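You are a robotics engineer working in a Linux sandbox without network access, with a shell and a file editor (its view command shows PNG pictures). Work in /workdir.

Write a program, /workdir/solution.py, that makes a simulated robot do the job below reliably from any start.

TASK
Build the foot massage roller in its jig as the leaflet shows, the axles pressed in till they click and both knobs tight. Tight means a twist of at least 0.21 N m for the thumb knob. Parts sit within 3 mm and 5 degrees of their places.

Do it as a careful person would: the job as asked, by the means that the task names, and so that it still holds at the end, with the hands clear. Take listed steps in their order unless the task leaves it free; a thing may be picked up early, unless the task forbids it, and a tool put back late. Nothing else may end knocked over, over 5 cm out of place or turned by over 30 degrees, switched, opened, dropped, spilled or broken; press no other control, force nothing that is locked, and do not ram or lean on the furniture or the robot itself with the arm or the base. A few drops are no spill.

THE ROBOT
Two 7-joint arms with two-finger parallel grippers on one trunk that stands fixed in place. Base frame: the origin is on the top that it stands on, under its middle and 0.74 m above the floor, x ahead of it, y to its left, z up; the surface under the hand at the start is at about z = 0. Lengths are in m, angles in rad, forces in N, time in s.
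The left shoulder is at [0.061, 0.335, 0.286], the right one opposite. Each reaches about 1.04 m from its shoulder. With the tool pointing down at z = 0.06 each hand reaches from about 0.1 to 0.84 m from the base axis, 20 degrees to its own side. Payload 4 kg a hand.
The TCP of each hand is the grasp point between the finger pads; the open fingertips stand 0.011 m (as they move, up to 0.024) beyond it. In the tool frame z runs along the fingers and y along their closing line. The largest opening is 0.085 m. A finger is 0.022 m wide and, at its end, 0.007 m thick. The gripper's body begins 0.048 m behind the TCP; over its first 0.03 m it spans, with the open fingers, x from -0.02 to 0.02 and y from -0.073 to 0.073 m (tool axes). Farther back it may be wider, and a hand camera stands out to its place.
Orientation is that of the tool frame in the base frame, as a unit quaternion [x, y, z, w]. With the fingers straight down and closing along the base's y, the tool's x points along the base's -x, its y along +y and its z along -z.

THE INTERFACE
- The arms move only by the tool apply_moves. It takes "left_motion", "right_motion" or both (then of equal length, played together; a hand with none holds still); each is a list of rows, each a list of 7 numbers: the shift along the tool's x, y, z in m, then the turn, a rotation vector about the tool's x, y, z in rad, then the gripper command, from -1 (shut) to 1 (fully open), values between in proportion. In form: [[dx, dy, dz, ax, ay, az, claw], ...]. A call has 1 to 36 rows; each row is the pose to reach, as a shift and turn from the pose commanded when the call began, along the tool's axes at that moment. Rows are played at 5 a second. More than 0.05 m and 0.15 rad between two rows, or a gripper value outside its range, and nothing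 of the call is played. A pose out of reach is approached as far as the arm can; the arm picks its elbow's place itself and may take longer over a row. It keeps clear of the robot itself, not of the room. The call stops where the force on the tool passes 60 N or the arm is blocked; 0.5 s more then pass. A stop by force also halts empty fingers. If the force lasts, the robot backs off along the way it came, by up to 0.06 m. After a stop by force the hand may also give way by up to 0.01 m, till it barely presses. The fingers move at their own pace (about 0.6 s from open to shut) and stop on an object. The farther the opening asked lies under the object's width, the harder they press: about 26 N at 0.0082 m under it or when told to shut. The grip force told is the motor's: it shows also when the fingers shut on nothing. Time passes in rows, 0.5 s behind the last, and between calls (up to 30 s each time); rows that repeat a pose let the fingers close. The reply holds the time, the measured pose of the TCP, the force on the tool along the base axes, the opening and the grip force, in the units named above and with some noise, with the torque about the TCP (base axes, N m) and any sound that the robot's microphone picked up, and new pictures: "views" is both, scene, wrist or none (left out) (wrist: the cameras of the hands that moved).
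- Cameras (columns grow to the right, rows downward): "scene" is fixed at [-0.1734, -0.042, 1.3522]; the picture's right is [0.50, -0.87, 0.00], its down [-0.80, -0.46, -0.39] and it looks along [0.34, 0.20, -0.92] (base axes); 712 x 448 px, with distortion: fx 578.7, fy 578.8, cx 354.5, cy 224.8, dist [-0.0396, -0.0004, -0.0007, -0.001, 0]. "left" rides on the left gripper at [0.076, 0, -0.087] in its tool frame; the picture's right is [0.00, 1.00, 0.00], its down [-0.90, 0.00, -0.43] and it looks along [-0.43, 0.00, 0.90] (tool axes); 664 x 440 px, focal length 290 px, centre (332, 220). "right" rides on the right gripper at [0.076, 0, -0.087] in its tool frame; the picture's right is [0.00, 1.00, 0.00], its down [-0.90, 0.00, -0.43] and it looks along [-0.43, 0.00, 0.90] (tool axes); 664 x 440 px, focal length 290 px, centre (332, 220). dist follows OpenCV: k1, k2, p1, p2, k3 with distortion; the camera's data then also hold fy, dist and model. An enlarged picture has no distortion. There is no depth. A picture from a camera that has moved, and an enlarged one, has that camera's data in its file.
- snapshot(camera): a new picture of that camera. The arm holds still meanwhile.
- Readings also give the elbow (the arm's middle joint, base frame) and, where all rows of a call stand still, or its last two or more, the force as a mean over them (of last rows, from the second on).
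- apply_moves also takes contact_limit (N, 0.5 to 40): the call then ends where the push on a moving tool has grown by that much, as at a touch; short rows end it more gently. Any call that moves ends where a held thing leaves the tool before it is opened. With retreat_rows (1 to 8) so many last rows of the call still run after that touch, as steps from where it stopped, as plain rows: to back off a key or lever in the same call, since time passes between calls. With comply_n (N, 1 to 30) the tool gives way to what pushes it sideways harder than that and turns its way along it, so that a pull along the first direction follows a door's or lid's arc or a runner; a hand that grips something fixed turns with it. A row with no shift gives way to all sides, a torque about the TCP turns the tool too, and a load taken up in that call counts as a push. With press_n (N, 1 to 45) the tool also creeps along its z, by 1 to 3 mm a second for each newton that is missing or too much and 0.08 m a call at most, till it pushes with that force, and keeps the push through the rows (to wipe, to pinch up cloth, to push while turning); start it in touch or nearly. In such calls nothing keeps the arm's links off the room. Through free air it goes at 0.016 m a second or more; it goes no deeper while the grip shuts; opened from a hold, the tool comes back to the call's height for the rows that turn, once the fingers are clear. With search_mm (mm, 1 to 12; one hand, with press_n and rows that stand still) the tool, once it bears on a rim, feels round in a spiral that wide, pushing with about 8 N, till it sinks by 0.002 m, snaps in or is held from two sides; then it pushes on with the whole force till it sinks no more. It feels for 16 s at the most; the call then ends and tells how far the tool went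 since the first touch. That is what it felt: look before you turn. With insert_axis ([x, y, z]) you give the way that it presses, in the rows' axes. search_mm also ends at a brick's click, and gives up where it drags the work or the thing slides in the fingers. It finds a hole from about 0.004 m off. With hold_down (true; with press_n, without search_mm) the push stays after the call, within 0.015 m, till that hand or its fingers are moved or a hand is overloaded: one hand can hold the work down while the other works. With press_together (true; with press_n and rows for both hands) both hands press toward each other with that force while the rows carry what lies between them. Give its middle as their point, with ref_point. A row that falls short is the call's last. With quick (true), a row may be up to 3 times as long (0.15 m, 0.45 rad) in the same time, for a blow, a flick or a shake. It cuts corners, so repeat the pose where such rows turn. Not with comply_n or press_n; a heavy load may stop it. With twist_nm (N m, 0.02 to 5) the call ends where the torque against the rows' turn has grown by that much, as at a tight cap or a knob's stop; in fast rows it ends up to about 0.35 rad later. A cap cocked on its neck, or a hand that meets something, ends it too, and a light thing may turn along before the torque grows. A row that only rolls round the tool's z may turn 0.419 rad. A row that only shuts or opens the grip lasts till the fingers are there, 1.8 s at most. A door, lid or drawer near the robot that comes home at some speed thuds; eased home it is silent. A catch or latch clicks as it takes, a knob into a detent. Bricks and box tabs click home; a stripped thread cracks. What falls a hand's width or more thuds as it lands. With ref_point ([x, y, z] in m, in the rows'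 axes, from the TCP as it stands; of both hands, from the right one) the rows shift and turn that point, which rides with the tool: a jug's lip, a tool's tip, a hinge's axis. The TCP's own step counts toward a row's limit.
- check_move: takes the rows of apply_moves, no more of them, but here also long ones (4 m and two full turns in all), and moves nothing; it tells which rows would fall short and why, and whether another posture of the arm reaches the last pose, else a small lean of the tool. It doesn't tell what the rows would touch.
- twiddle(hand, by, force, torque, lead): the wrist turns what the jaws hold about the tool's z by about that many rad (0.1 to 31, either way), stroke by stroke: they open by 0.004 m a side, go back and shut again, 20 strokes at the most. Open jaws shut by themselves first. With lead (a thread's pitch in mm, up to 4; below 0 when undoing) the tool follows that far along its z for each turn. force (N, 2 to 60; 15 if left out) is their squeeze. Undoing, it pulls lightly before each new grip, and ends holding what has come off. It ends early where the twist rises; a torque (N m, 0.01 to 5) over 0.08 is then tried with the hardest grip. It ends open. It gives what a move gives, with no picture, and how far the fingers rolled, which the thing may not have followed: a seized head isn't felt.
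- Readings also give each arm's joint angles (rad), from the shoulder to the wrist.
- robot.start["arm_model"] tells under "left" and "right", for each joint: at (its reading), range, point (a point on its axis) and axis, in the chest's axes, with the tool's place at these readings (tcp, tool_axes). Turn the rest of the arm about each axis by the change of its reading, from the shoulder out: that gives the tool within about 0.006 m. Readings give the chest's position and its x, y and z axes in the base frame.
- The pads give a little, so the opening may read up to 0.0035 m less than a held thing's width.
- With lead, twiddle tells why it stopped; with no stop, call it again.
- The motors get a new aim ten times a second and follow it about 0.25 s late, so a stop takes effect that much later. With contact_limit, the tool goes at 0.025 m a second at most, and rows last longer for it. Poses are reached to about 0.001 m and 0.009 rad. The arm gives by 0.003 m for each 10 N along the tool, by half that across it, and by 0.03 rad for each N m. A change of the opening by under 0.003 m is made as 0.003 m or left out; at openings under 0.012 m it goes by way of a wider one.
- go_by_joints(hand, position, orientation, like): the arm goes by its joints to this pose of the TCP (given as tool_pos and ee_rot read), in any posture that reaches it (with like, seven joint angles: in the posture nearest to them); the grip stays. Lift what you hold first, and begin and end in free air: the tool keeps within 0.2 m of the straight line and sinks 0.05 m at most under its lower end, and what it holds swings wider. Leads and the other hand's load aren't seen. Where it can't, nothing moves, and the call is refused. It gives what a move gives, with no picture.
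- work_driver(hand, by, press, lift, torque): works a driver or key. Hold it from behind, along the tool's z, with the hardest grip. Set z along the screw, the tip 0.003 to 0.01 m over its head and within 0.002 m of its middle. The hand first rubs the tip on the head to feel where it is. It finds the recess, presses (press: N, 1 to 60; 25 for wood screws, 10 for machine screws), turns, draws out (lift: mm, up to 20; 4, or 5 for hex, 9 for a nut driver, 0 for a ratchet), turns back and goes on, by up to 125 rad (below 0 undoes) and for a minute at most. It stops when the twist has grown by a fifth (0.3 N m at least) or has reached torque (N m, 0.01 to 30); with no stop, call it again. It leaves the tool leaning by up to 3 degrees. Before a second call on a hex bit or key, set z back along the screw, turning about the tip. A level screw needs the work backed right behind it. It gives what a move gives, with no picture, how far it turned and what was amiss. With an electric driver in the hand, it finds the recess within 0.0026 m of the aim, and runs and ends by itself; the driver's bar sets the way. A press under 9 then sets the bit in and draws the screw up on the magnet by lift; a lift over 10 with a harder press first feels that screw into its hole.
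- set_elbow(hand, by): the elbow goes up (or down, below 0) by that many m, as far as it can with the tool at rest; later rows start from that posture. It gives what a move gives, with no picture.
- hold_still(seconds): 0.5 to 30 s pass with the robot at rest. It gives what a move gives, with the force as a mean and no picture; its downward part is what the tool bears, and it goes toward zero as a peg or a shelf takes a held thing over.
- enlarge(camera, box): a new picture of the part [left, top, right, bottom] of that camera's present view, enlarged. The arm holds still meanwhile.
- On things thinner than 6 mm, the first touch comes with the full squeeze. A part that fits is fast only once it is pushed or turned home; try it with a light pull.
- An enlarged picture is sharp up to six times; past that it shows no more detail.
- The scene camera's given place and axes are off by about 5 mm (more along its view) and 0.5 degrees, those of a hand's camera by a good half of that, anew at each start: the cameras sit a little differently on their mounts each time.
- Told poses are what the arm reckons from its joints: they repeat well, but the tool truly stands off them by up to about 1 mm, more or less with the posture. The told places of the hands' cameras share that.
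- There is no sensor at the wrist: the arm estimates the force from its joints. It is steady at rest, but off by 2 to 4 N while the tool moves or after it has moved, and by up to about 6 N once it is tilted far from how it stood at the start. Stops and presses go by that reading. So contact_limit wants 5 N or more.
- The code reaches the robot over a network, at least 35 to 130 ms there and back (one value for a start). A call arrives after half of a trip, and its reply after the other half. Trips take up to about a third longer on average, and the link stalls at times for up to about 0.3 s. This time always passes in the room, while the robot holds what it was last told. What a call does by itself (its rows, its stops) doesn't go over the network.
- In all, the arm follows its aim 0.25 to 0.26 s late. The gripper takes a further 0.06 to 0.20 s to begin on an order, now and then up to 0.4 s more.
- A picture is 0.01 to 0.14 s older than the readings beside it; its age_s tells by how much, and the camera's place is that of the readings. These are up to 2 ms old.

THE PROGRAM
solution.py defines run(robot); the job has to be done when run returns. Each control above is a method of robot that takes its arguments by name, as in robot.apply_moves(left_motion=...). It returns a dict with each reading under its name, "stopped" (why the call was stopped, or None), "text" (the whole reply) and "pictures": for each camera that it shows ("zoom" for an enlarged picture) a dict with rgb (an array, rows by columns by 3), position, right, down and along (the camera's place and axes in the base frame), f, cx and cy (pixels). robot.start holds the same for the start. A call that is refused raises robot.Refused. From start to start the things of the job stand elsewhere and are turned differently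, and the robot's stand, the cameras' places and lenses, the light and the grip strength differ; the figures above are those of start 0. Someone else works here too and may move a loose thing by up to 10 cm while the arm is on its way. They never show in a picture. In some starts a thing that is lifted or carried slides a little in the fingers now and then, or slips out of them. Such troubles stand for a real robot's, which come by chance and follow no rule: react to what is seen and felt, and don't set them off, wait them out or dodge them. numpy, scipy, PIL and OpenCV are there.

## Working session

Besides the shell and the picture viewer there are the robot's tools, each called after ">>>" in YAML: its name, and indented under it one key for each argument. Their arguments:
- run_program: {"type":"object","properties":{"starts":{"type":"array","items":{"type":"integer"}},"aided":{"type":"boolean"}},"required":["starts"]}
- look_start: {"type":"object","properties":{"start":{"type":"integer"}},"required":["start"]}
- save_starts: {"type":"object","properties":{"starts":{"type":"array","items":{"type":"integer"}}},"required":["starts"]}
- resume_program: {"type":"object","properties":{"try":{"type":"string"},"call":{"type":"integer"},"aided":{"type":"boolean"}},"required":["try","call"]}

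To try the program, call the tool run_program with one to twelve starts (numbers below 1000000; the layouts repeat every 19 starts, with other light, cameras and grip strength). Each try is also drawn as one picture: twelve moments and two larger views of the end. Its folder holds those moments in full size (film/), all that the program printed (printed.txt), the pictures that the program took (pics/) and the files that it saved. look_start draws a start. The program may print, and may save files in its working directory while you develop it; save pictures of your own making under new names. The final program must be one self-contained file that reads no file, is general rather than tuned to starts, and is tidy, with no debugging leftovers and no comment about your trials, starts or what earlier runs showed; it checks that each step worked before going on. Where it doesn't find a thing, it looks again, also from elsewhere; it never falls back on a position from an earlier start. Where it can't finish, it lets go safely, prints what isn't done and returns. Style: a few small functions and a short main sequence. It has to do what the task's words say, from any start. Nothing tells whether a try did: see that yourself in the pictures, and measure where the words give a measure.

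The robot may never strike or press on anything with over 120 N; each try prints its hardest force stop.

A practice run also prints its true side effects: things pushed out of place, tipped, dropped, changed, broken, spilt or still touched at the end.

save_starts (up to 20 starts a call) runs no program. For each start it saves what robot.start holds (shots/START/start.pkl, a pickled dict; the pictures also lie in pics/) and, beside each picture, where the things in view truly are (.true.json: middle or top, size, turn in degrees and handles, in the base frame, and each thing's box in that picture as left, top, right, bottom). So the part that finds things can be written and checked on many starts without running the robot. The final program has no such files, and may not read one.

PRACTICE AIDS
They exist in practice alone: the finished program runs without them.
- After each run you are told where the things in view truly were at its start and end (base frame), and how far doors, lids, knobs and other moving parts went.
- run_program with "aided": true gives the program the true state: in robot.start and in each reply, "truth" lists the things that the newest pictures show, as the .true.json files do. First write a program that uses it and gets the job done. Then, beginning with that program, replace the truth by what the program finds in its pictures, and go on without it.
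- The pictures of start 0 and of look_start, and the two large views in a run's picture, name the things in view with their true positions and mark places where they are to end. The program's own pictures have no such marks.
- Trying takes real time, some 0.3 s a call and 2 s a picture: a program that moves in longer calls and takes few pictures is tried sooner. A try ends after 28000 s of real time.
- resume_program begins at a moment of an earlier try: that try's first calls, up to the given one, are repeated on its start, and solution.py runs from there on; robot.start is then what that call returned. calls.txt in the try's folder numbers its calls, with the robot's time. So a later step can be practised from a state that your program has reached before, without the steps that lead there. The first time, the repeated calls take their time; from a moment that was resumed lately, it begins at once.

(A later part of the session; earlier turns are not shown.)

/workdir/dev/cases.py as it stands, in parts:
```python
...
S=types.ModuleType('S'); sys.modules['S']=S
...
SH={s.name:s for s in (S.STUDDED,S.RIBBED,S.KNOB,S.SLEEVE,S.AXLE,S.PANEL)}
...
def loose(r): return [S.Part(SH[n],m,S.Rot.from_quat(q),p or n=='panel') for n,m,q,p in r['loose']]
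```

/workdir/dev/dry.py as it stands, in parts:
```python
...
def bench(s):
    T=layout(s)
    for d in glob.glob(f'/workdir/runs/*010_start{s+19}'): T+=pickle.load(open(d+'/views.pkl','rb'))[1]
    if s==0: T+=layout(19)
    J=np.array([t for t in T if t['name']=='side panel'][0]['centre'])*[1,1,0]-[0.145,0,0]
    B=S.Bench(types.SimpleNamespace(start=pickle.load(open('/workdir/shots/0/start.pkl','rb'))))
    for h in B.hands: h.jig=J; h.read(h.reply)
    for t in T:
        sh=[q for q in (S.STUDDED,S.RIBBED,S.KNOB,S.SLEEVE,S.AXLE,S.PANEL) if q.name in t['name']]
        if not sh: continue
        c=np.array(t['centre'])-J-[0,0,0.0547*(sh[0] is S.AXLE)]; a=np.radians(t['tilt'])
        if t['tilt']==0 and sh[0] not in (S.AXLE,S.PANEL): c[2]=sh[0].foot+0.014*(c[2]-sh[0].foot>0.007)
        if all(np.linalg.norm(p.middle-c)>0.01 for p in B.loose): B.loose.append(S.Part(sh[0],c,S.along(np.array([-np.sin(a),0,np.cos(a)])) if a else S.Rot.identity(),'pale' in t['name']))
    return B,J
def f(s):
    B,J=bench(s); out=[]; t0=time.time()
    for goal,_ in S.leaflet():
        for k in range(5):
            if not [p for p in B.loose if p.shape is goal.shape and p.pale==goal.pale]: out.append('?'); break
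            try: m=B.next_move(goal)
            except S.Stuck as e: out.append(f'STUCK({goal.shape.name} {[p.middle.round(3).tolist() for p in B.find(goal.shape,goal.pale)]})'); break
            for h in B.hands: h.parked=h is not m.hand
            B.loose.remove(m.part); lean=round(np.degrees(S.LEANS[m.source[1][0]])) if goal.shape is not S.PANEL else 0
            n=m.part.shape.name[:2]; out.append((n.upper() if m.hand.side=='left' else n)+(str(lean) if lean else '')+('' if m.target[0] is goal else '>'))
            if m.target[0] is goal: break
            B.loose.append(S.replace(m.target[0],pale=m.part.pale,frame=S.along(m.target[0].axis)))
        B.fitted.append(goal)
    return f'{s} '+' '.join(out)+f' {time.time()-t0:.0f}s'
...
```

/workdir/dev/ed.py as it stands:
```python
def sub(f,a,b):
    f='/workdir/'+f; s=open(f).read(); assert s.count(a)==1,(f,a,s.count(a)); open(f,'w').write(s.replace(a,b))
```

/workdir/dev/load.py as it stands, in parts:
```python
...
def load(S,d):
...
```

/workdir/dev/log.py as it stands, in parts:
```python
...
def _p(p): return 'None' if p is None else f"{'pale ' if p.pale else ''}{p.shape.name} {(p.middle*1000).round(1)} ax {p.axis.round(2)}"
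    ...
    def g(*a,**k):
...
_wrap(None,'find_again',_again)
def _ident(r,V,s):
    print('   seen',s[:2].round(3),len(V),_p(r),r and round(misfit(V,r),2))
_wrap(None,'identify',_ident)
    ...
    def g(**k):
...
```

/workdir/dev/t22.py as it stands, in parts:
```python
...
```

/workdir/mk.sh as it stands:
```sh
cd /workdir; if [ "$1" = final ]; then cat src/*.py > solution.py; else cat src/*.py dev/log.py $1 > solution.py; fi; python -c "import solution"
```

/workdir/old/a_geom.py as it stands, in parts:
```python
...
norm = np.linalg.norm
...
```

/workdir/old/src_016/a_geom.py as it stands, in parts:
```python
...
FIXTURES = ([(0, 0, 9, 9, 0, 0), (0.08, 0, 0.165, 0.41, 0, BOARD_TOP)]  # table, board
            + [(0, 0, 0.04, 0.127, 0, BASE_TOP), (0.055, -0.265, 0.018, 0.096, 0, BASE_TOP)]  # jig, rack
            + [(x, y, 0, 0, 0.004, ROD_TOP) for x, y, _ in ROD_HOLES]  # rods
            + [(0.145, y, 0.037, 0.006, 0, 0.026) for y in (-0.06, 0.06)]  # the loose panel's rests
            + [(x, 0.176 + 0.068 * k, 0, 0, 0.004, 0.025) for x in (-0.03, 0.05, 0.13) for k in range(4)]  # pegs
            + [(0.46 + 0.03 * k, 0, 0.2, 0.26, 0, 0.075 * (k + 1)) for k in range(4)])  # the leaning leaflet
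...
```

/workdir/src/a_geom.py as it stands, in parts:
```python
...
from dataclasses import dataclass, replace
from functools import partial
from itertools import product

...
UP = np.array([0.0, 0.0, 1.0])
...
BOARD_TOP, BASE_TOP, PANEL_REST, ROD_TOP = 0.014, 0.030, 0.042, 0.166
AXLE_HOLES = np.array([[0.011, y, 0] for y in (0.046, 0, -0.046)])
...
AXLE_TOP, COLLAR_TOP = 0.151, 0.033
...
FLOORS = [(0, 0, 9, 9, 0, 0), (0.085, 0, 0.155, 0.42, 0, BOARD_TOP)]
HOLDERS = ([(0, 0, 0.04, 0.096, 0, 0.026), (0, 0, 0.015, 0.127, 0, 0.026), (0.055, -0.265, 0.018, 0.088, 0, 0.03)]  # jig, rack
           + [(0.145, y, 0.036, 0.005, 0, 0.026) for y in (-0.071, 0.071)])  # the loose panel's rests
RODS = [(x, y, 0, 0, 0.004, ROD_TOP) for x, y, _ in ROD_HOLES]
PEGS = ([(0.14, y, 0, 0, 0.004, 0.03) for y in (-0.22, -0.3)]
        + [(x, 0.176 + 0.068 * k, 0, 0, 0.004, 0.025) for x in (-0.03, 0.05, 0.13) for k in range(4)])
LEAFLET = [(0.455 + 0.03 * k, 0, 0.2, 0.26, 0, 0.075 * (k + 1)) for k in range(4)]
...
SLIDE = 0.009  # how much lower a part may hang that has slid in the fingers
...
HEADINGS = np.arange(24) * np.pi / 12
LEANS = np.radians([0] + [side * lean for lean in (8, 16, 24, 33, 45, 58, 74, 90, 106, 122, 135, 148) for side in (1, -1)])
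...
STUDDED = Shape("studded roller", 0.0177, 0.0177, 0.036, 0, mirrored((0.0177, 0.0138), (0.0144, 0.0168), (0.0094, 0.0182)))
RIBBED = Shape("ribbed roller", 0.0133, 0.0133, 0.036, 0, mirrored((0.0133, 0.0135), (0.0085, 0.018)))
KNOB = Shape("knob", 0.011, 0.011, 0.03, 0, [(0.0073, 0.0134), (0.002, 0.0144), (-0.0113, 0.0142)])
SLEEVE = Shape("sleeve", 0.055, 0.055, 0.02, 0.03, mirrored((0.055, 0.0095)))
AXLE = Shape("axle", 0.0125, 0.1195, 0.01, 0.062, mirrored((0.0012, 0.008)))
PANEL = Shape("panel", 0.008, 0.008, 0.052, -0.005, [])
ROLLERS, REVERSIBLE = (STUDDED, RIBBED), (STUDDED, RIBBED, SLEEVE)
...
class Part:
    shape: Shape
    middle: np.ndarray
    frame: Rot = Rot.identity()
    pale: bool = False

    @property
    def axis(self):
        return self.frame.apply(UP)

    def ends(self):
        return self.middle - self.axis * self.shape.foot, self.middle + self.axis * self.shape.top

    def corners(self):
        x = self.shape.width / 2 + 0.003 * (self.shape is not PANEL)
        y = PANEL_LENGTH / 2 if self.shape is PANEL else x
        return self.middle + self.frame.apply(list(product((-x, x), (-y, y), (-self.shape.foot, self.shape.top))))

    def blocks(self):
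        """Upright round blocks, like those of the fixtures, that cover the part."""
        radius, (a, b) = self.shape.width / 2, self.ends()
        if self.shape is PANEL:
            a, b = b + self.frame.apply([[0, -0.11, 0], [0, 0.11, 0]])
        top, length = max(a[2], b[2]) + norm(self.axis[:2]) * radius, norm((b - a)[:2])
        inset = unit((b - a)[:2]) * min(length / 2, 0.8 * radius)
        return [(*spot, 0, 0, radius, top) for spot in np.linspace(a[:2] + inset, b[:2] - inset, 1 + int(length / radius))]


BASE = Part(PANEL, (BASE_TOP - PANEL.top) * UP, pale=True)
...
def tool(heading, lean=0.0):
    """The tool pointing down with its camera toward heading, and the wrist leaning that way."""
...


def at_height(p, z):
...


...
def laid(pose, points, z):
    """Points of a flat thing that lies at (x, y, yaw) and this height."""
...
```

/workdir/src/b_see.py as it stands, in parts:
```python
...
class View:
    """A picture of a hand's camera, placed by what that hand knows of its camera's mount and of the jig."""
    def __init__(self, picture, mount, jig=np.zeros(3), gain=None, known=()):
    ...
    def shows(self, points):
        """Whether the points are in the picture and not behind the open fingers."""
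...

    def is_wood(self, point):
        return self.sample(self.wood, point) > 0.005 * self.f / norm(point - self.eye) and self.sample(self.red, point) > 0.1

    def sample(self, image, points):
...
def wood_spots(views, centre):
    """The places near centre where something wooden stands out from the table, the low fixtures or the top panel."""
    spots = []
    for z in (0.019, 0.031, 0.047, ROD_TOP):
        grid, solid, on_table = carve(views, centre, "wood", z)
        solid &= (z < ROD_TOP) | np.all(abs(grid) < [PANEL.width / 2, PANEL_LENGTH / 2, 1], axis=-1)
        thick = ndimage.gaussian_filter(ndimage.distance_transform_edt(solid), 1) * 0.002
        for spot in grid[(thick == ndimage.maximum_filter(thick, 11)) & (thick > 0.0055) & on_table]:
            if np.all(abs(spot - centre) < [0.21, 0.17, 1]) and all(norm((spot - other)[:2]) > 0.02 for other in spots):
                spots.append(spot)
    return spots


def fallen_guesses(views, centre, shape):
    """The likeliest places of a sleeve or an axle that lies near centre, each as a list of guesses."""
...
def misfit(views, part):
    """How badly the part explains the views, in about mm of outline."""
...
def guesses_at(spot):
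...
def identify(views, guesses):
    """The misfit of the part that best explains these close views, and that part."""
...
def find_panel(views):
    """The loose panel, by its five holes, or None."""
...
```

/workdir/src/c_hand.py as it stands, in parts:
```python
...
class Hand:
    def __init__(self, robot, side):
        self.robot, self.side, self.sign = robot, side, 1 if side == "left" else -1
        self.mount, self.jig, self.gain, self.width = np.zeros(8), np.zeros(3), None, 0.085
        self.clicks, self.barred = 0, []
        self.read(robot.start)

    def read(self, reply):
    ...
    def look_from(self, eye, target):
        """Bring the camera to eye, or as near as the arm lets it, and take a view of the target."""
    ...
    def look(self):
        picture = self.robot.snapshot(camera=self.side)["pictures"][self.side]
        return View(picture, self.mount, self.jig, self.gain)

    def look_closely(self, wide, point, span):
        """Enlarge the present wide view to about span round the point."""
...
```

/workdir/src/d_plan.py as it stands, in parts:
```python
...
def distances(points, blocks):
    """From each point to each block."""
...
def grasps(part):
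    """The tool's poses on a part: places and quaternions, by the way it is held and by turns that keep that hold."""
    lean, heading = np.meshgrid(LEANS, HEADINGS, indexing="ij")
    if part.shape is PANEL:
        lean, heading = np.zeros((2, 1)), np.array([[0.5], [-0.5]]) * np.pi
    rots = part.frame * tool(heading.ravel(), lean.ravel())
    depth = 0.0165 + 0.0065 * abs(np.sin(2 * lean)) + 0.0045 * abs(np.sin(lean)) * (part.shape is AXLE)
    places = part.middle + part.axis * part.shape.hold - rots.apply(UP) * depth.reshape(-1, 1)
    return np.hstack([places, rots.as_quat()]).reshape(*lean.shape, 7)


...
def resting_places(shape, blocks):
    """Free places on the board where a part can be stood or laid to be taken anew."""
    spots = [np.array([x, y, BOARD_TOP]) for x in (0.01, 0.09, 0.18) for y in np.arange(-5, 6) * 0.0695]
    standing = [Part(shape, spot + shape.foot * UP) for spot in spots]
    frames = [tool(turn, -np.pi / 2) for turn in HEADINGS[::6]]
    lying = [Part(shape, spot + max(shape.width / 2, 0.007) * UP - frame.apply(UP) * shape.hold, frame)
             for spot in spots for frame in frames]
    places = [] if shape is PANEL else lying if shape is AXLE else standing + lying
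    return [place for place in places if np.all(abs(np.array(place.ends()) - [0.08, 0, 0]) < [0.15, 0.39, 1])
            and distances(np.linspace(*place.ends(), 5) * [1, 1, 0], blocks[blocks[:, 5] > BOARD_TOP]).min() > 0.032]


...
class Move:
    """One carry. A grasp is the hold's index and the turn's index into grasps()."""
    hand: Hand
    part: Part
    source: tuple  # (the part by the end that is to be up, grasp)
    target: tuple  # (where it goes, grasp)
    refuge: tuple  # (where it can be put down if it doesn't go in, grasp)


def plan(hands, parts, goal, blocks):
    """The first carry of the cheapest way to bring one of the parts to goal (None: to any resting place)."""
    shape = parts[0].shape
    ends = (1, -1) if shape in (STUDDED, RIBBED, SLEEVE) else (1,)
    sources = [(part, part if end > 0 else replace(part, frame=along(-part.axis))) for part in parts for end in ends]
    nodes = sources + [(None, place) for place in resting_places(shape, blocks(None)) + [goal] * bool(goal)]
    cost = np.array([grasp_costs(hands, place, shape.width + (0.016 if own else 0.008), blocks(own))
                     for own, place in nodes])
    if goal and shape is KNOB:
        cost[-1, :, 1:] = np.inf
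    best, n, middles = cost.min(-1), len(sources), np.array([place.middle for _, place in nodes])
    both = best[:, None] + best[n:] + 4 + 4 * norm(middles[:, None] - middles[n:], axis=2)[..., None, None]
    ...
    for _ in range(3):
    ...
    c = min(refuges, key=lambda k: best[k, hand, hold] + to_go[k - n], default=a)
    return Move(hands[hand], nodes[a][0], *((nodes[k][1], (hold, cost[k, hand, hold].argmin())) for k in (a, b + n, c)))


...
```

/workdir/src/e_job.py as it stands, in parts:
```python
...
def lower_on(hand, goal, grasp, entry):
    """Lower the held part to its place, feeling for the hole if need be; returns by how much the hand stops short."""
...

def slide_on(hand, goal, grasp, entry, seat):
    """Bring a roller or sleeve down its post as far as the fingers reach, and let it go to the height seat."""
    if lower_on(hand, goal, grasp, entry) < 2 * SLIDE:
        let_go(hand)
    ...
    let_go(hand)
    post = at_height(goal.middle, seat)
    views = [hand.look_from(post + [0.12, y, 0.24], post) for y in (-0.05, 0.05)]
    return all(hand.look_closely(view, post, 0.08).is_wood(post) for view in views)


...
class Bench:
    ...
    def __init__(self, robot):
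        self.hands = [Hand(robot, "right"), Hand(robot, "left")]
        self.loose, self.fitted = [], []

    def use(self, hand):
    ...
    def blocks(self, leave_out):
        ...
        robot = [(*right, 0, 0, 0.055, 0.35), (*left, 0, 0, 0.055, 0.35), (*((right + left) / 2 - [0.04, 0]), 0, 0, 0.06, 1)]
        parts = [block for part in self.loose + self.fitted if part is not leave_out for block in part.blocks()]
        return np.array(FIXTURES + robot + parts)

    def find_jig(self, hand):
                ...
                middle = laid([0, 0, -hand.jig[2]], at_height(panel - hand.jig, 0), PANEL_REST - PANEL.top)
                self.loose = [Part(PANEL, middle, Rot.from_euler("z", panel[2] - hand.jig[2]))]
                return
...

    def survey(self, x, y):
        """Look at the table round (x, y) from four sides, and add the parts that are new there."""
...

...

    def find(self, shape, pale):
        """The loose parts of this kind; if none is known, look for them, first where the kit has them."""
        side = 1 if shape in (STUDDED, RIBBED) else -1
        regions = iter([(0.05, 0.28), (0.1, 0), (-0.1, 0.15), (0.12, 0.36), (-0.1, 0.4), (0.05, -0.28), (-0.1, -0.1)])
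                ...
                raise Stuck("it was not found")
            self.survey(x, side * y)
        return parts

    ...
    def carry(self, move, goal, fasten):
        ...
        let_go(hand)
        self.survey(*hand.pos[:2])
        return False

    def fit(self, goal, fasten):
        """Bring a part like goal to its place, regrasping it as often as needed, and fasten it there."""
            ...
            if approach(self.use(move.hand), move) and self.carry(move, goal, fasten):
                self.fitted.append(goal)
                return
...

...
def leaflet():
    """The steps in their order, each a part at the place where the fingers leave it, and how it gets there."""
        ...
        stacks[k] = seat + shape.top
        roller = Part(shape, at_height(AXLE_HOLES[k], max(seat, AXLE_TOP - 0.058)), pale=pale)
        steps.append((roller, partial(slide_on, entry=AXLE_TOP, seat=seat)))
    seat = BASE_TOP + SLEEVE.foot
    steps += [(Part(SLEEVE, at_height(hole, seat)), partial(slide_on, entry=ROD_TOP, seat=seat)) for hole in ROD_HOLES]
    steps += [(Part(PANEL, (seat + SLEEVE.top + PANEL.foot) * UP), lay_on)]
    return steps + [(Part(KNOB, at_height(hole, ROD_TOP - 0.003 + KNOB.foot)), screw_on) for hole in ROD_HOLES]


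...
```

View /workdir/dev/m.png

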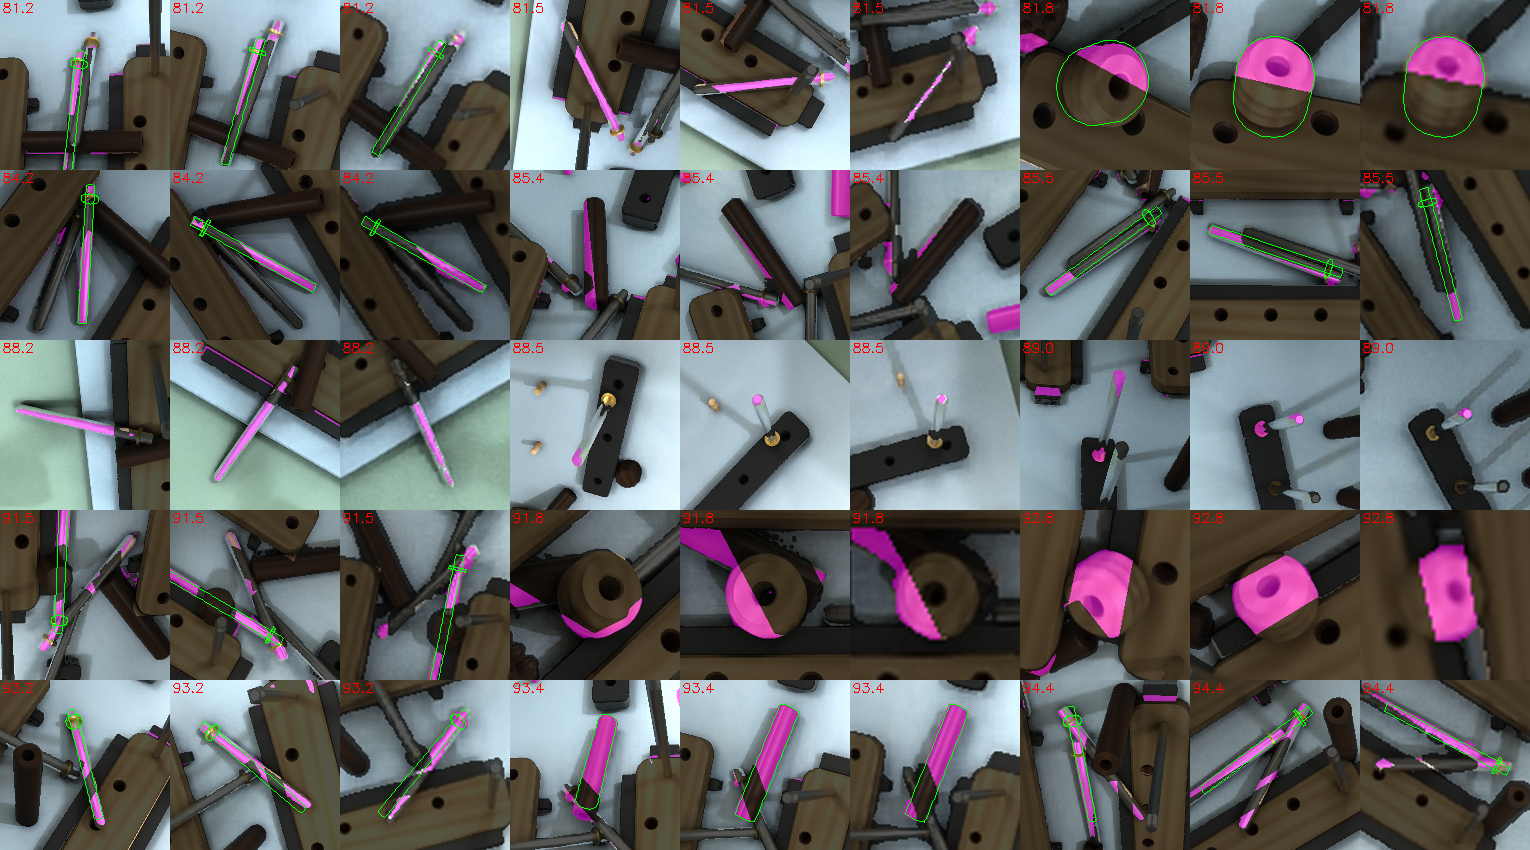

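```bash
cd /workdir/dev; for th in 0.0045 0.004 0.0035; do sed -i -E "s/\(thick > [0-9.]+\)/(thick > $th)/" ../src/b_see.py; echo == $th; python t22.py | grep -v "miss \[\] extra \[\]" | cut -c1-170; done
```

```text
== 0.0045
20 right 7/5 miss [] extra [[-60.0, -354.0, 19.0]] 0.6s
20 left 12/10 miss [] extra [[48.0, 312.0, 19.0], [50.0, 244.0, 19.0]] 0.5s
21 left 11/10 miss [] extra [[128.0, 244.0, 19.0]] 0.6s
22 right 7/6 miss [] extra [[-70.0, -208.0, 19.0], [4.0, -204.0, 19.0]] 0.6s
22 left 13/10 miss [] extra [[50.0, 312.0, 19.0], [50.0, 380.0, 19.0], [130.0, 244.0, 19.0]] 0.7s
23 right 7/5 miss [] extra [[-116.0, -258.0, 19.0]] 0.6s
24 right 7/6 miss [] extra [[-56.0, -188.0, 19.0], [-6.0, -342.0, 19.0]] 0.6s
24 left 11/10 miss [] extra [[50.0, 314.0, 19.0]] 0.6s
25 right 7/6 miss [] extra [[-108.0, -360.0, 19.0], [10.0, -208.0, 19.0]] 0.6s
29 right 7/5 miss [] extra [[-126.0, -278.0, 19.0], [-20.0, -396.0, 19.0]] 0.6s
31 right 7/5 miss [] extra [[-54.0, -370.0, 19.0], [8.0, -266.0, 19.0]] 0.6s
33 right 7/7 miss [] extra [[-84.0, -300.0, 19.0], [-48.0, -380.0, 19.0]] 0.5s
34 left 11/10 miss [] extra [[48.0, 380.0, 19.0]] 0.5s
== 0.004
20 right 7/5 miss [] extra [[-60.0, -354.0, 19.0]] 0.5s
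20 left 17/10 miss [] extra [[-32.0, 312.0, 19.0], [-32.0, 380.0, 19.0], [48.0, 174.0, 19.0], [48.0, 312.0, 19.0], [48.0, 378.0, 19.0], [50.0, 244.0, 19.0], [128.0, 244.0
21 left 11/10 miss [] extra [[128.0, 244.0, 19.0]] 0.5s
22 right 7/6 miss [] extra [[-70.0, -208.0, 19.0], [4.0, -204.0, 19.0]] 0.4s
22 left 20/10 miss [] extra [[-30.0, 176.0, 19.0], [-30.0, 244.0, 19.0], [-30.0, 312.0, 19.0], [-30.0, 380.0, 19.0], [50.0, 176.0, 19.0], [50.0, 244.0, 19.0], [50.0, 312.
23 right 7/5 miss [] extra [[-116.0, -258.0, 19.0]] 0.5s
24 right 7/6 miss [] extra [[-56.0, -188.0, 19.0], [-6.0, -342.0, 19.0]] 0.5s
24 left 15/10 miss [] extra [[-32.0, 312.0, 19.0], [-32.0, 380.0, 19.0], [-30.0, 246.0, 19.0], [50.0, 314.0, 19.0], [128.0, 312.0, 19.0]] 0.3s
25 right 7/6 miss [] extra [[-108.0, -360.0, 19.0], [10.0, -208.0, 19.0]] 0.4s
25 left 17/10 miss [] extra [[-30.0, 380.0, 19.0], [50.0, 176.0, 19.0], [50.0, 244.0, 19.0], [50.0, 312.0, 19.0], [50.0, 380.0, 19.0], [130.0, 244.0, 19.0], [130.0, 312.0
29 right 7/5 miss [] extra [[-126.0, -278.0, 19.0], [-20.0, -396.0, 19.0]] 0.5s
29 left 16/10 miss [] extra [[-30.0, 176.0, 19.0], [-30.0, 312.0, 19.0], [-30.0, 380.0, 19.0], [50.0, 244.0, 19.0], [50.0, 312.0, 19.0], [130.0, 244.0, 19.0]] 0.6s
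31 right 7/5 miss [] extra [[-54.0, -370.0, 19.0], [8.0, -266.0, 19.0]] 0.7s
31 left 12/10 miss [] extra [[-32.0, 378.0, 19.0], [48.0, 380.0, 19.0]] 0.7s
33 right 7/7 miss [] extra [[-84.0, -300.0, 19.0], [-48.0, -380.0, 19.0]] 0.6s
33 left 14/10 miss [] extra [[-30.0, 176.0, 19.0], [-30.0, 380.0, 19.0], [130.0, 244.0, 19.0], [130.0, 312.0, 19.0]] 0.6s
34 left 13/10 miss [] extra [[-32.0, 312.0, 19.0], [-32.0, 380.0, 19.0], [48.0, 380.0, 19.0]] 0.6s
== 0.0035
20 right 7/5 miss [] extra [[-60.0, -354.0, 19.0]] 0.6s
20 left 18/10 miss [] extra [[-32.0, 312.0, 19.0], [-32.0, 380.0, 19.0], [48.0, 174.0, 19.0], [48.0, 312.0, 19.0], [48.0, 378.0, 19.0], [50.0, 244.0, 19.0], [128.0, 244.0
21 left 17/10 miss [] extra [[-30.0, 176.0, 19.0], [-30.0, 312.0, 19.0], [-30.0, 380.0, 19.0], [50.0, 244.0, 19.0], [50.0, 312.0, 19.0], [50.0, 380.0, 19.0], [128.0, 244.
22 right 7/6 miss [] extra [[-70.0, -208.0, 19.0], [4.0, -204.0, 19.0]] 0.7s
22 left 20/10 miss [] extra [[-30.0, 176.0, 19.0], [-30.0, 244.0, 19.0], [-30.0, 312.0, 19.0], [-30.0, 380.0, 19.0], [50.0, 176.0, 19.0], [50.0, 244.0, 19.0], [50.0, 312.
23 right 7/5 miss [] extra [[-116.0, -258.0, 19.0]] 0.6s
23 left 12/10 miss [] extra [[50.0, 380.0, 19.0], [128.0, 312.0, 19.0]] 0.8s
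24 right 7/6 miss [] extra [[-56.0, -188.0, 19.0], [-6.0, -342.0, 19.0]] 0.8s
24 left 17/10 miss [] extra [[-32.0, 312.0, 19.0], [-32.0, 380.0, 19.0], [-30.0, 178.0, 19.0], [-30.0, 246.0, 19.0], [50.0, 314.0, 19.0], [50.0, 380.0, 19.0], [128.0, 312
25 right 7/6 miss [] extra [[-108.0, -360.0, 19.0], [10.0, -208.0, 19.0]] 1.0s
25 left 18/10 miss [] extra [[-30.0, 244.0, 19.0], [-30.0, 380.0, 19.0], [50.0, 176.0, 19.0], [50.0, 244.0, 19.0], [50.0, 312.0, 19.0], [50.0, 380.0, 19.0], [130.0, 244.0
29 right 7/5 miss [] extra [[-126.0, -278.0, 19.0], [-20.0, -396.0, 19.0]] 0.6s
29 left 18/10 miss [] extra [[-30.0, 176.0, 19.0], [-30.0, 244.0, 19.0], [-30.0, 312.0, 19.0], [-30.0, 380.0, 19.0], [50.0, 244.0, 19.0], [50.0, 312.0, 19.0], [50.0, 380.
30 left 14/10 miss [] extra [[-28.0, 176.0, 19.0], [-28.0, 312.0, 19.0], [52.0, 380.0, 19.0], [132.0, 312.0, 19.0]] 0.6s
31 right 7/5 miss [] extra [[-54.0, -370.0, 19.0], [8.0, -266.0, 19.0]] 0.6s
31 left 15/10 miss [] extra [[-32.0, 312.0, 19.0], [-32.0, 378.0, 19.0], [48.0, 380.0, 19.0], [128.0, 244.0, 19.0], [-80.0, 424.0, 47.0]] 0.6s
33 right 7/7 miss [] extra [[-84.0, -300.0, 19.0], [-48.0, -380.0, 19.0]] 0.5s
33 left 16/10 miss [] extra [[-30.0, 176.0, 19.0], [-30.0, 244.0, 19.0], [-30.0, 312.0, 19.0], [-30.0, 380.0, 19.0], [130.0, 244.0, 19.0], [130.0, 312.0, 19.0]] 0.6s
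34 left 15/10 miss [] extra [[-32.0, 244.0, 19.0], [-32.0, 312.0, 19.0], [-32.0, 380.0, 19.0], [48.0, 380.0, 19.0], [128.0, 244.0, 19.0]] 0.5s
```

```bash
cd /workdir/dev; python - <<'E' &&
from ed import sub
f='src/b_see.py'
sub(f,'''    for z in (0.019, 0.031, 0.047, ROD_TOP):''','''    for z, radius in ((0.019, 0.0055), (0.032, 0.0038), (0.047, 0.0055), (ROD_TOP, 0.0055)):''')
sub(f,'(thick > 0.0035)','(thick > radius)')
E
python t22.py | grep -v "miss \[\] extra \[\]" | cut -c1-170; python t21.py | tail -n +2
```

```text
20 right 7/5 miss [] extra [[-60.0, -354.0, 19.0]] 0.5s
22 right 7/6 miss [] extra [[-70.0, -208.0, 19.0], [4.0, -204.0, 19.0]] 0.5s
23 right 7/5 miss [] extra [[-116.0, -258.0, 19.0]] 0.5s
24 right 7/6 miss [] extra [[-56.0, -188.0, 19.0], [-6.0, -342.0, 19.0]] 0.5s
25 right 7/6 miss [] extra [[-108.0, -360.0, 19.0], [10.0, -208.0, 19.0]] 0.6s
29 right 7/5 miss [] extra [[-126.0, -278.0, 19.0], [-20.0, -396.0, 19.0]] 0.9s
31 right 7/5 miss [] extra [[-54.0, -370.0, 19.0], [8.0, -266.0, 19.0]] 0.8s
33 right 7/7 miss [] extra [[-84.0, -300.0, 19.0], [-48.0, -380.0, 19.0]] 0.6s
81.2 axle [ 62. -83. 36.] t75 spots 1 rods 1 k0 mis 0.78 -> [ 13.4 23.1 -15.3] t91
81.5 axle [ -2. -69. 35.] t90 spots 1 rods 1 MISSED
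81.8 ribbed [106. 66. 45.] t19 spots 1 rods 0 k0 mis 0.72 -> studded [-0.7 0.1 -2.7] t26
84.2 axle [ 86. -13. 30.] t100 spots 1 rods 2 k0 mis 0.81 -> [-1.2 0.6 3.3] t102
85.4 sleeve [ 84. -131. 23.] t90 spots 4 rods 3 MISSED
85.5 axle [70. -3. 21.] t91 spots 2 rods 1 k0 mis 0.85 -> [ 1.1 -0.4 6.4] t95
88.2 axle [-67. 23. 23.] t106 spots 0 rods 0 MISSED
91.5 axle [ 71. -97. 29.] t99 spots 1 rods 3 k0 mis 1.05 -> [-23.3 22.9 -8.3] t91
91.8 ribbed [50. 21. 43.] t13 spots 0 rods 0 MISSED
92.8 ribbed [35. 58. 42.] t16 spots 0 rods 0 MISSED
93.2 axle [ 47. -45. 30.] t81 spots 1 rods 2 k0 mis 0.77 -> [ 1.8 -0.2 4.7] t76
93.4 sleeve [ 63. -103. 33.] t80 spots 2 rods 3 k0 mis 0.88 -> [-3.6 -2.8 6.8] t69
94.4 axle [ 50. -49. 29.] t82 spots 1 rods 2 k2 mis 1.15 -> [ 14.8 -12.7 46.9] t0
```

```bash
cd /workdir/dev; python - <<'E'
from ed import sub
f='src/a_geom.py'
sub(f,"from functools import partial\n","")
sub(f,"    pale: bool = False\n","    pale: bool = False\n    fall: float = 0.0  # how far it still slides down its post when the fingers let go here\n")
sub(f,'''    def ends(self):''','''    def seated(self):
        return replace(self, middle=self.middle - self.fall * UP, fall=0.0)

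    def ends(self):''')
f='src/b_see.py'
sub(f,'''    def is_wood(self, point):
        return self.sample(self.wood, point) > 0.005 * self.f / norm(point - self.eye) and self.sample(self.red, point) > 0.1
''','''    def is_wood(self, points):
        return np.median(self.sample(self.red, points)) > 0.1
''')
f='src/c_hand.py'
sub(f,'''    def __init__(self, robot, side):
        self.robot, self.side, self.sign = robot, side, 1 if side == "left" else -1''','''    def __init__(self, robot, side, known):
        self.robot, self.side, self.sign, self.known = robot, side, 1 if side == "left" else -1, known''')
sub(f,"return View(picture, self.mount, self.jig, self.gain)","return View(picture, self.mount, self.jig, self.gain, self.known())")
sub(f,'''self.mount, self.jig, self.gain)

    def calibrate''','''self.mount, self.jig, self.gain, self.known())

    def calibrate''')
f='src/d_plan.py'
sub(f,'''    frames = [tool(turn, -np.pi / 2) for turn in HEADINGS[::6]]
    lying = [Part(shape, spot + max(shape.width / 2, 0.007) * UP - frame.apply(UP) * shape.hold, frame)
             for spot in spots for frame in frames]
    places = [] if shape is PANEL else lying if shape is AXLE else standing + lying
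''','''    on_side = [lying(shape, spot - laid([0, 0, turn], [shape.hold, 0, 0], 0), turn) for spot in spots for turn in HEADINGS[::6]]
    places = [] if shape is PANEL else on_side if shape is AXLE else standing + on_side
''')
sub(f,"shape in (STUDDED, RIBBED, SLEEVE) else","shape in REVERSIBLE else")
f='src/e_job.py'
sub(f,'''def slide_on(hand, goal, grasp, entry, seat):
    """Bring a roller or sleeve down its post as far as the fingers reach, and let it go to the height seat."""
    if lower_on(hand, goal, grasp, entry) < 2 * SLIDE:''','''def slide_on(hand, goal, grasp):
    """Bring a roller or sleeve down its post as far as the fingers reach. If it slips out there, see if it is on."""
    if lower_on(hand, goal, grasp, ROD_TOP if goal.shape is SLEEVE else AXLE_TOP) < 2 * SLIDE:''')
sub(f,'''    post = at_height(goal.middle, seat)
    views = [hand.look_from(post + [0.12, y, 0.24], post) for y in (-0.05, 0.05)]
    return all(hand.look_closely(view, post, 0.08).is_wood(post) for view in views)
''','''    part = goal.seated()
    views = (hand.look_from(part.middle + [0.12, y, 0.24], part.middle) for y in (-0.05, 0.05))
    return all(hand.look_closely(view, part.middle, 0.1).is_wood(np.linspace(*part.ends())) for view in views)
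''')
sub(f,'''        self.hands = [Hand(robot, "right"), Hand(robot, "left")]
        self.loose, self.fitted = [], []
''','''        self.hands = [Hand(robot, side, self.known) for side in ("right", "left")]
        self.loose, self.fitted = [], [BASE]

    def known(self):
        return self.loose + self.fitted
''')
sub(f,'''for part in self.loose + self.fitted if part is not leave_out for block in part.blocks()]
        return np.array(FIXTURES + robot + parts)''','''for part in self.known() if part is not leave_out for block in part.blocks()]
        return np.array(FLOORS + HOLDERS + RODS + PEGS + LEAFLET + robot + parts)''')
sub(f,'''panel[2] - hand.jig[2]))]''','''panel[2] - hand.jig[2]), pale=True)]''')
s=open('/workdir/'+f).read()
a=s.index("    def survey(");b=s.index("    def find(self")
s=s[:a]+'''    def survey(self, x, y, wanted=None):
        """Look at the table round (x, y) from four sides, and add the parts that are new there."""
        centre = np.array([min(x, 0.12), y, 0])
        hand = self.use(min(self.hands, key=lambda h: norm(h.shoulder - centre) + 0.1 * h.parked))
        eyes = centre + np.array([[-0.04, -0.22, 0.44], [-0.12, 0, 0.48], [0.14, 0.04, 0.44], [-0.06, 0.24, 0.42]]) * [1, hand.sign, 1]
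        views = [hand.look_from(eye, centre) for eye in eyes]
        if wanted is PANEL:
            self.loose += filter(None, [find_panel(views)])
            return
        leads = [(spot + 0.02 * UP, guesses_at(spot), []) for spot in wood_spots(views, centre) if self.is_new(spot)]
        if wanted in (AXLE, SLEEVE):
            leads += [(np.mean(guesses[0].ends(), axis=0), guesses, []) for guesses in fallen_guesses(views, centre, wanted)]
        for eye in eyes[::-1] if leads else []:
            wide = hand.look_from(eye, centre)
            for spot, _, close in leads:
                if wide.shows(spot):
                    close.append(hand.look_closely(wide, spot, 0.17))
        fits = [identify(close, guesses) for _, guesses, close in leads if len(close) > 1]
        for miss, part in sorted(fits, key=lambda fit: fit[0]):
            if miss < 1.35 and self.is_new(np.mean(part.ends(), axis=0)):
                self.loose.append(part)

    def is_new(self, spot):
        """Whether the spot is on the mat and clear of the known parts."""
        known = np.array([block for part in self.known() for block in part.blocks()])
        return spot[0] < 0.31 and spot[1] > -0.46 and np.all(distances(spot, known) > 0.003)

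'''+s[b:]
open('/workdir/'+f,'w').write(s)
sub(f,"side = 1 if shape in (STUDDED, RIBBED) else -1","side = 1 if shape in ROLLERS else -1")
sub(f,"self.survey(x, side * y)","self.survey(x, side * y, shape)")
sub(f,"self.survey(*hand.pos[:2])","self.survey(*hand.pos[:2], move.part.shape)")
sub(f,"self.fitted.append(goal)","self.fitted.append(goal.seated())")
sub(f,'''        roller = Part(shape, at_height(AXLE_HOLES[k], max(seat, AXLE_TOP - 0.058)), pale=pale)
        steps.append((roller, partial(slide_on, entry=AXLE_TOP, seat=seat)))
''','''        fall = max(AXLE_TOP - 0.058 - seat, 0)
        steps.append((Part(shape, at_height(AXLE_HOLES[k], seat + fall), pale=pale, fall=fall), slide_on))
''')
sub(f,"partial(slide_on, entry=ROD_TOP, seat=seat))","slide_on)")
sub(f,"PANEL.foot) * UP), lay_on)]","PANEL.foot) * UP, pale=True), lay_on)]")
sub('dev/dry.py',"'pale' in t['name']))","'pale' in t['name'] or sh[0] is S.PANEL))")
sub('dev/dry.py',"B.fitted.append(goal)","B.fitted.append(goal.seated())")
sub('dev/log.py',"""def _ident(r,V,s):
    print('   seen',s[:2].round(3),len(V),_p(r),r and round(misfit(V,r),2))""","""def _ident(r,V,G):
    print('   seen' if r[0]<1.35 else '   no',G[0].middle[:2].round(3),len(V),_p(r[1]),round(r[0],2))""")
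E
time python dry.py
```

```text
0 ax ax ax ST8 RI8 ST ST8 RI8 ST24 ST16 ST24> RI-122> RI33 ST8 RI16 SL16 SL PA KN KN 25s
1 ax ax ax ST RI8 ST ST RI ST58 ST16 RI16 ST RI16 SL8 SL PA KN ? 17s
2 ax-8 ax ax ST24 RI8 ST8 ST24 RI16 ST33 ST8 RI8 ST8 RI8 SL16 SL pa KN KN135> kn-45> kn 25s
3 AX AX AX ST RI8 ST8 ST RI st ST24 ri ST-58 RI8 SL SL-8 PA ? ? 16s
4 ax ax ax ST RI ST ST RI ST33 ST RI8 ST24 RI16 SL8 SL PA KN ? 18s
5 ax ax ax ST RI8 ST ST RI ST33 ST58 RI8 ST58 RI8 SL8 SL PA ? ? 13s
6 AX AX-8 ax st-8 ri-16 ST ST RI st-8> st58 st ri ST8 RI33 sl sl pa ? ? 17s
7 ax ax ax ST RI ST8 ST RI ST-58> ST ST16 RI8 ST16 RI8 SL8 SL PA ? ? 15s
8 AX8 AX8 AX ST8 RI8 ST ST8 RI8 ST24 ST RI8 ? RI SL8 SL PA KN ? 10s
9 ax ax ax ST RI ST8 ST RI ST24 ST8 RI33 ? RI24 SL8 SL PA KN ? 13s
10 AX8 AX8 AX ST8 RI8 ST ST8 RI8 ST24 ST RI8 ST RI8 SL8 SL PA ? ? 13s
11 ax ax ax ST RI8 ST ST8 RI st-8 ST8 RI8 ST16 RI SL8 SL PA KN KN 18s
12 AX AX AX ST RI ST8 ST8 RI st ST8 RI33 ST33 RI24 SL SL-8 PA ? ? 15s
13 ax ax ax ST RI ST8 ST RI ST24 ST8 RI8 ST24 ? SL8 SL PA KN ? 14s
14 ax-8 ax ax ST24 RI8 ST8 ST24 RI16 ST33 ST8 RI8 ST RI16 SL16 SL pa ? ? 15s
15 ax ax ax st-16 RI8 ST ST8 RI st ST16 RI16 ST16 RI8 sl sl pa KN KN 19s
16 AX AX-8 ax st ri ST ST RI8 ST8 ST8 RI8 ST33 RI sl sl pa ? ? 13s
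17 ax ax ax ST8 RI ST ST RI ST24 ST RI33 ST24 ? SL8 SL PA KN ? 15s
18 AX AX-8 ax st ri-8 st st ri ST ST8 RI ST33 RI33 sl sl pa ? ? 16s
real	2m35.750s
user	4m36.063s
sys	0m20.644s
```

```bash
cd /workdir/dev; cat > t24.py <<'E'
from dry import *
R=pickle.load(open('found.pkl','rb'))
def state(s,part):
    B,J=bench(s); steps=S.leaflet()
    ks=[k for k,(g,_) in enumerate(steps) if g.shape is part.shape and g.pale==part.pale]; k=ks[len(ks)//2]
    B.fitted+=[g.seated() for g,_ in steps[:k]]
    gone={g.shape for g,_ in steps[:k+1]}
    B.loose=[p for p in B.loose if p.shape not in gone]+[part]
    return B,steps[k][0]
def f(r):
    n,name,m,q,pale=r; part=S.Part(SH[name],m,S.Rot.from_quat(q),bool(pale)); out=[]
    for s in (int(n[:2])%19,):
        B,goal=state(s,part); mv=S.plan(B.hands,[part],goal,B.blocks)
        out.append('--' if not mv else 'ok' if mv.target[0] is goal else 'rest')
    return n,name[:7],(sum(part.ends())*500).round().tolist(),(part.frame.apply([0,1,0]) if name=='panel' else part.axis).round(2).tolist(),*out
if __name__=='__main__':
    O=list(Pool(2).imap(f,R))
    for o in sorted(O,key=lambda o:(o[1],o[-1])): print(*o)
E
time python t24.py
```

```text
80.0 axle [54.0, -32.0, 21.0] [0.02, 1.0, -0.02] --
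80.2 axle [112.0, -309.0, 31.0] [0.82, -0.55, -0.15] --
80.5 axle [-8.0, -145.0, 21.0] [-0.96, 0.28, -0.02] --
84.0 axle [100.0, 7.0, 21.0] [-0.2, 0.98, -0.02] --
84.5 axle [23.0, -130.0, 39.0] [-0.84, 0.54, -0.02] --
85.0 axle [141.0, -127.0, 21.0] [0.88, -0.48, -0.02] --
88.0 axle [83.0, 16.0, 21.0] [-0.53, 0.85, -0.02] --
89.2 axle [75.0, -34.0, 21.0] [-0.25, 0.97, -0.02] --
91.0 axle [93.0, -71.0, 21.0] [-0.14, 0.99, -0.02] --
92.0 axle [108.0, 93.0, 21.0] [0.24, 0.97, -0.02] --
93.5 axle [-184.0, -207.0, 7.0] [0.39, 0.92, -0.02] --
94.0 axle [59.0, -6.0, 21.0] [0.0, 1.0, -0.02] --
81.0 axle [64.0, -59.0, 21.0] [0.11, 0.99, -0.02] ok
85.2 axle [69.0, -37.0, 21.0] [0.34, 0.94, -0.02] ok
88.5 axle [60.0, -317.0, 96.0] [0.0, 0.0, 1.0] ok
89.0 axle [56.0, -200.0, 85.0] [0.0, 0.0, 1.0] ok
89.5 axle [136.0, -209.0, 21.0] [0.46, 0.89, -0.02] ok
91.2 axle [50.0, -159.0, 33.0] [0.29, 0.94, -0.2] ok
92.2 axle [79.0, 10.0, 21.0] [0.16, 0.99, -0.02] ok
92.5 axle [110.0, -163.0, 40.0] [0.51, 0.85, 0.1] ok
93.0 axle [110.0, -25.0, 42.0] [0.89, 0.25, 0.39] ok
94.2 axle [126.0, -159.0, 21.0] [-0.07, 1.0, -0.02] ok
81.3 knob [91.0, -210.0, 25.0] [0.0, 0.0, -1.0] rest
91.3 knob [39.0, -73.0, 39.0] [0.26, 0.07, 0.96] rest
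92.3 knob [-183.0, -91.0, 11.0] [0.0, 0.0, -1.0] rest
84.6 panel [33.0, 3.0, 51.0] [0.0, 0.99, -0.14] --
92.6 panel [77.0, 1.0, 37.0] [0.06, 1.0, 0.01] --
94.5 panel [53.0, 8.0, 37.0] [-0.07, 0.99, -0.07] --
80.6 panel [145.0, 0.0, 34.0] [0.02, 1.0, -0.0] ok
81.6 panel [131.0, -8.0, 35.0] [-0.58, 0.81, -0.04] ok
85.6 panel [143.0, -3.0, 35.0] [-0.0, 1.0, -0.0] ok
88.6 panel [145.0, -0.0, 34.0] [-0.0, 1.0, -0.0] ok
89.6 panel [142.0, 0.0, 33.0] [-0.0, 1.0, -0.0] ok
91.6 panel [109.0, -5.0, 41.0] [-0.01, 1.0, -0.0] ok
93.6 panel [144.0, 1.0, 33.0] [-0.0, 1.0, 0.0] ok
94.7 ribbed  [143.0, 39.0, 27.0] [0.0, 0.0, 1.0] --
85.8 ribbed  [85.0, 58.0, 36.0] [-0.39, 0.33, 0.86] ok
93.8 ribbed  [169.0, 332.0, 27.0] [0.0, 0.0, 1.0] ok
80.8 ribbed  [97.0, 80.0, 31.0] [-0.85, 0.53, 0.0] rest
84.8 ribbed  [96.0, 103.0, 31.0] [-0.98, -0.19, 0.0] rest
88.8 ribbed  [92.0, 59.0, 31.0] [0.91, 0.41, 0.0] rest
89.8 ribbed  [83.0, 94.0, 31.0] [-0.91, -0.41, 0.0] rest
80.4 sleeve [89.0, -212.0, 69.0] [0.0, 0.0, 1.0] ok
81.4 sleeve [140.0, -301.0, 69.0] [0.0, 0.0, 1.0] ok
88.1 sleeve [15.0, 8.0, 39.0] [0.98, 0.22, 0.0] ok
88.4 sleeve [112.0, -119.0, 46.0] [0.44, 0.81, 0.39] ok
89.4 sleeve [141.0, -299.0, 69.0] [0.0, 0.0, 1.0] ok
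91.1 sleeve [89.0, 30.0, 42.0] [0.82, 0.47, 0.32] ok
91.4 sleeve [126.0, -126.0, 24.0] [-0.65, 0.76, 0.0] ok
92.1 sleeve [83.0, 137.0, 24.0] [-0.7, -0.72, 0.0] ok
93.1 sleeve [71.0, 21.0, 69.0] [0.0, 0.0, 1.0] ok
94.1 sleeve [82.0, 115.0, 24.0] [0.2, 0.98, 0.0] ok
94.3 sleeve [31.0, -115.0, 69.0] [0.0, 0.0, 1.0] ok
80.1 sleeve [146.0, -188.0, 24.0] [-0.87, 0.49, 0.0] rest
81.1 sleeve [63.0, -34.0, 37.0] [-0.99, 0.05, 0.1] rest
84.1 sleeve [55.0, -47.0, 35.0] [-0.94, 0.3, 0.18] rest
84.4 sleeve [69.0, -121.0, 24.0] [0.43, 0.9, 0.0] rest
85.1 sleeve [74.0, -133.0, 24.0] [0.37, -0.93, 0.0] rest
89.1 sleeve [82.0, 15.0, 24.0] [0.53, -0.85, 0.0] rest
92.4 sleeve [71.0, -145.0, 24.0] [0.6, -0.8, 0.0] rest
80.7 studded [60.0, 93.0, 32.0] [0.0, 0.0, 1.0] ok
81.7 studded [86.0, 118.0, 31.0] [-0.52, 0.85, 0.0] ok
84.7 studded [119.0, 149.0, 32.0] [0.0, 0.0, 1.0] ok
85.7 studded [80.0, 122.0, 32.0] [0.0, 0.0, 1.0] ok
88.7 studded [50.0, 128.0, 32.0] [0.0, 0.0, 1.0] ok
89.7 studded [66.0, 126.0, 32.0] [0.0, 0.0, 1.0] ok
91.7 studded [59.0, 83.0, 31.0] [-1.0, -0.05, 0.0] ok
92.7 studded [-95.0, 185.0, 17.0] [-0.38, 0.93, 0.0] ok
94.6 studded [-137.0, 115.0, 17.0] [-0.63, 0.78, 0.0] ok
93.7 studded [24.0, 164.0, 31.0] [0.02, 1.0, 0.0] rest
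real	0m27.323s
user	0m49.994s
sys	0m2.375s
```

```bash
cd /workdir/dev; python - <<'E'
from ed import sub
f='src/d_plan.py'
sub(f,'''    lean, heading = np.meshgrid(LEANS, HEADINGS, indexing="ij")
    if part.shape is PANEL:
        lean, heading = np.zeros((2, 1)), np.array([[0.5], [-0.5]]) * np.pi
    rots = part.frame * tool(heading.ravel(), lean.ravel())
    depth = 0.0165 + 0.0065 * abs(np.sin(2 * lean)) + 0.0045 * abs(np.sin(lean)) * (part.shape is AXLE)
    places = part.middle + part.axis * part.shape.hold - rots.apply(UP) * depth.reshape(-1, 1)
    return np.hstack([places, rots.as_quat()]).reshape(*lean.shape, 7)
''','''    shift, lean, heading = np.array(list(product((0, -0.04, 0.04) if part.shape is AXLE else [0], LEANS, HEADINGS))).T
    if part.shape is PANEL:
        shift, lean, heading = np.zeros(2), np.zeros(2), np.array([0.5, -0.5]) * np.pi
    rots = part.frame * tool(heading, lean)
    depth = 0.0165 + 0.0065 * abs(np.sin(2 * lean)) + 0.0045 * abs(np.sin(lean)) * (part.shape is AXLE)
    places = part.middle + np.outer(part.shape.hold + shift, part.axis) - rots.apply(UP) * depth[:, None]
    return np.hstack([places, rots.as_quat()]).reshape(-1, 1 if part.shape is PANEL else len(HEADINGS), 7)
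''')
sub(f,"    part: Part\n    source","    part: Part\n    opening: float\n    source")
sub(f,"def plan(hands, parts, goal, blocks):","def plan(hands, parts, goal, blocks, play):")
sub(f,"shape.width + (0.016 if own else 0.008)","shape.width + (play if own else 0.008)")
sub(f,'''    if goal and shape is KNOB:
        cost[-1, :, 1:] = np.inf
''','''    if goal:
        cost[-1, :, 1 if shape is KNOB else len(LEANS):] = np.inf
''')
sub(f,'''    return Move(hands[hand], nodes[a][0], *((nodes[k][1], (hold, cost[k, hand, hold].argmin())) for k in (a, b + n, c)))''',
'''    stations = [(nodes[k][1], (hold, cost[k, hand, hold].argmin())) for k in (a, b + n, c)]
    return Move(hands[hand], nodes[a][0], shape.width + play, *stations)''')
sub('dev/t24.py',"mv=S.plan(B.hands,[part],goal,B.blocks)","mv=S.plan(B.hands,[part],goal,B.blocks,0.016) or S.plan(B.hands,[part],goal,B.blocks,0.006)")
sub('dev/t24.py',"'ok' if mv.target[0] is goal else 'rest')","('ok' if mv.target[0] is goal else 'rest')+f' {mv.opening:.3f} {mv.source[1][0]//25} {np.degrees(S.LEANS[mv.source[1][0]%25]):.0f}')")
E
time python t24.py | grep "axle\|--\|panel"
```

```text
80.0 axle [54.0, -32.0, 21.0] [0.02, 1.0, -0.02] --
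84.0 axle [100.0, 7.0, 21.0] [-0.2, 0.98, -0.02] --
84.5 axle [23.0, -130.0, 39.0] [-0.84, 0.54, -0.02] --
85.0 axle [141.0, -127.0, 21.0] [0.88, -0.48, -0.02] --
88.0 axle [83.0, 16.0, 21.0] [-0.53, 0.85, -0.02] --
89.2 axle [75.0, -34.0, 21.0] [-0.25, 0.97, -0.02] --
91.0 axle [93.0, -71.0, 21.0] [-0.14, 0.99, -0.02] --
92.0 axle [108.0, 93.0, 21.0] [0.24, 0.97, -0.02] --
93.5 axle [-184.0, -207.0, 7.0] [0.39, 0.92, -0.02] --
94.0 axle [59.0, -6.0, 21.0] [0.0, 1.0, -0.02] --
81.0 axle [64.0, -59.0, 21.0] [0.11, 0.99, -0.02] ok 0.026 0 -58
88.5 axle [60.0, -317.0, 96.0] [0.0, 0.0, 1.0] ok 0.026 0 0
89.0 axle [56.0, -200.0, 85.0] [0.0, 0.0, 1.0] ok 0.026 0 0
85.2 axle [69.0, -37.0, 21.0] [0.34, 0.94, -0.02] ok 0.026 0 58
89.5 axle [136.0, -209.0, 21.0] [0.46, 0.89, -0.02] ok 0.026 0 58
91.2 axle [50.0, -159.0, 33.0] [0.29, 0.94, -0.2] ok 0.026 0 58
92.2 axle [79.0, 10.0, 21.0] [0.16, 0.99, -0.02] ok 0.026 0 58
92.5 axle [110.0, -163.0, 40.0] [0.51, 0.85, 0.1] ok 0.026 0 58
93.0 axle [110.0, -25.0, 42.0] [0.89, 0.25, 0.39] ok 0.026 0 58
94.2 axle [126.0, -159.0, 21.0] [-0.07, 1.0, -0.02] ok 0.026 0 58
80.2 axle [112.0, -309.0, 31.0] [0.82, -0.55, -0.15] rest 0.026 1 -106
80.5 axle [-8.0, -145.0, 21.0] [-0.96, 0.28, -0.02] rest 0.026 1 -106
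84.6 panel [33.0, 3.0, 51.0] [0.0, 0.99, -0.14] --
92.6 panel [77.0, 1.0, 37.0] [0.06, 1.0, 0.01] --
94.5 panel [53.0, 8.0, 37.0] [-0.07, 0.99, -0.07] --
80.6 panel [145.0, 0.0, 34.0] [0.02, 1.0, -0.0] ok 0.068 0 0
85.6 panel [143.0, -3.0, 35.0] [-0.0, 1.0, -0.0] ok 0.068 0 0
88.6 panel [145.0, -0.0, 34.0] [-0.0, 1.0, -0.0] ok 0.068 0 0
89.6 panel [142.0, 0.0, 33.0] [-0.0, 1.0, -0.0] ok 0.068 0 0
91.6 panel [109.0, -5.0, 41.0] [-0.01, 1.0, -0.0] ok 0.068 0 0
93.6 panel [144.0, 1.0, 33.0] [-0.0, 1.0, 0.0] ok 0.068 0 0
81.6 panel [131.0, -8.0, 35.0] [-0.58, 0.81, -0.04] ok 0.068 0 8
94.7 ribbed  [143.0, 39.0, 27.0] [0.0, 0.0, 1.0] --
real	0m38.129s
user	0m59.829s
sys	0m2.156s
```

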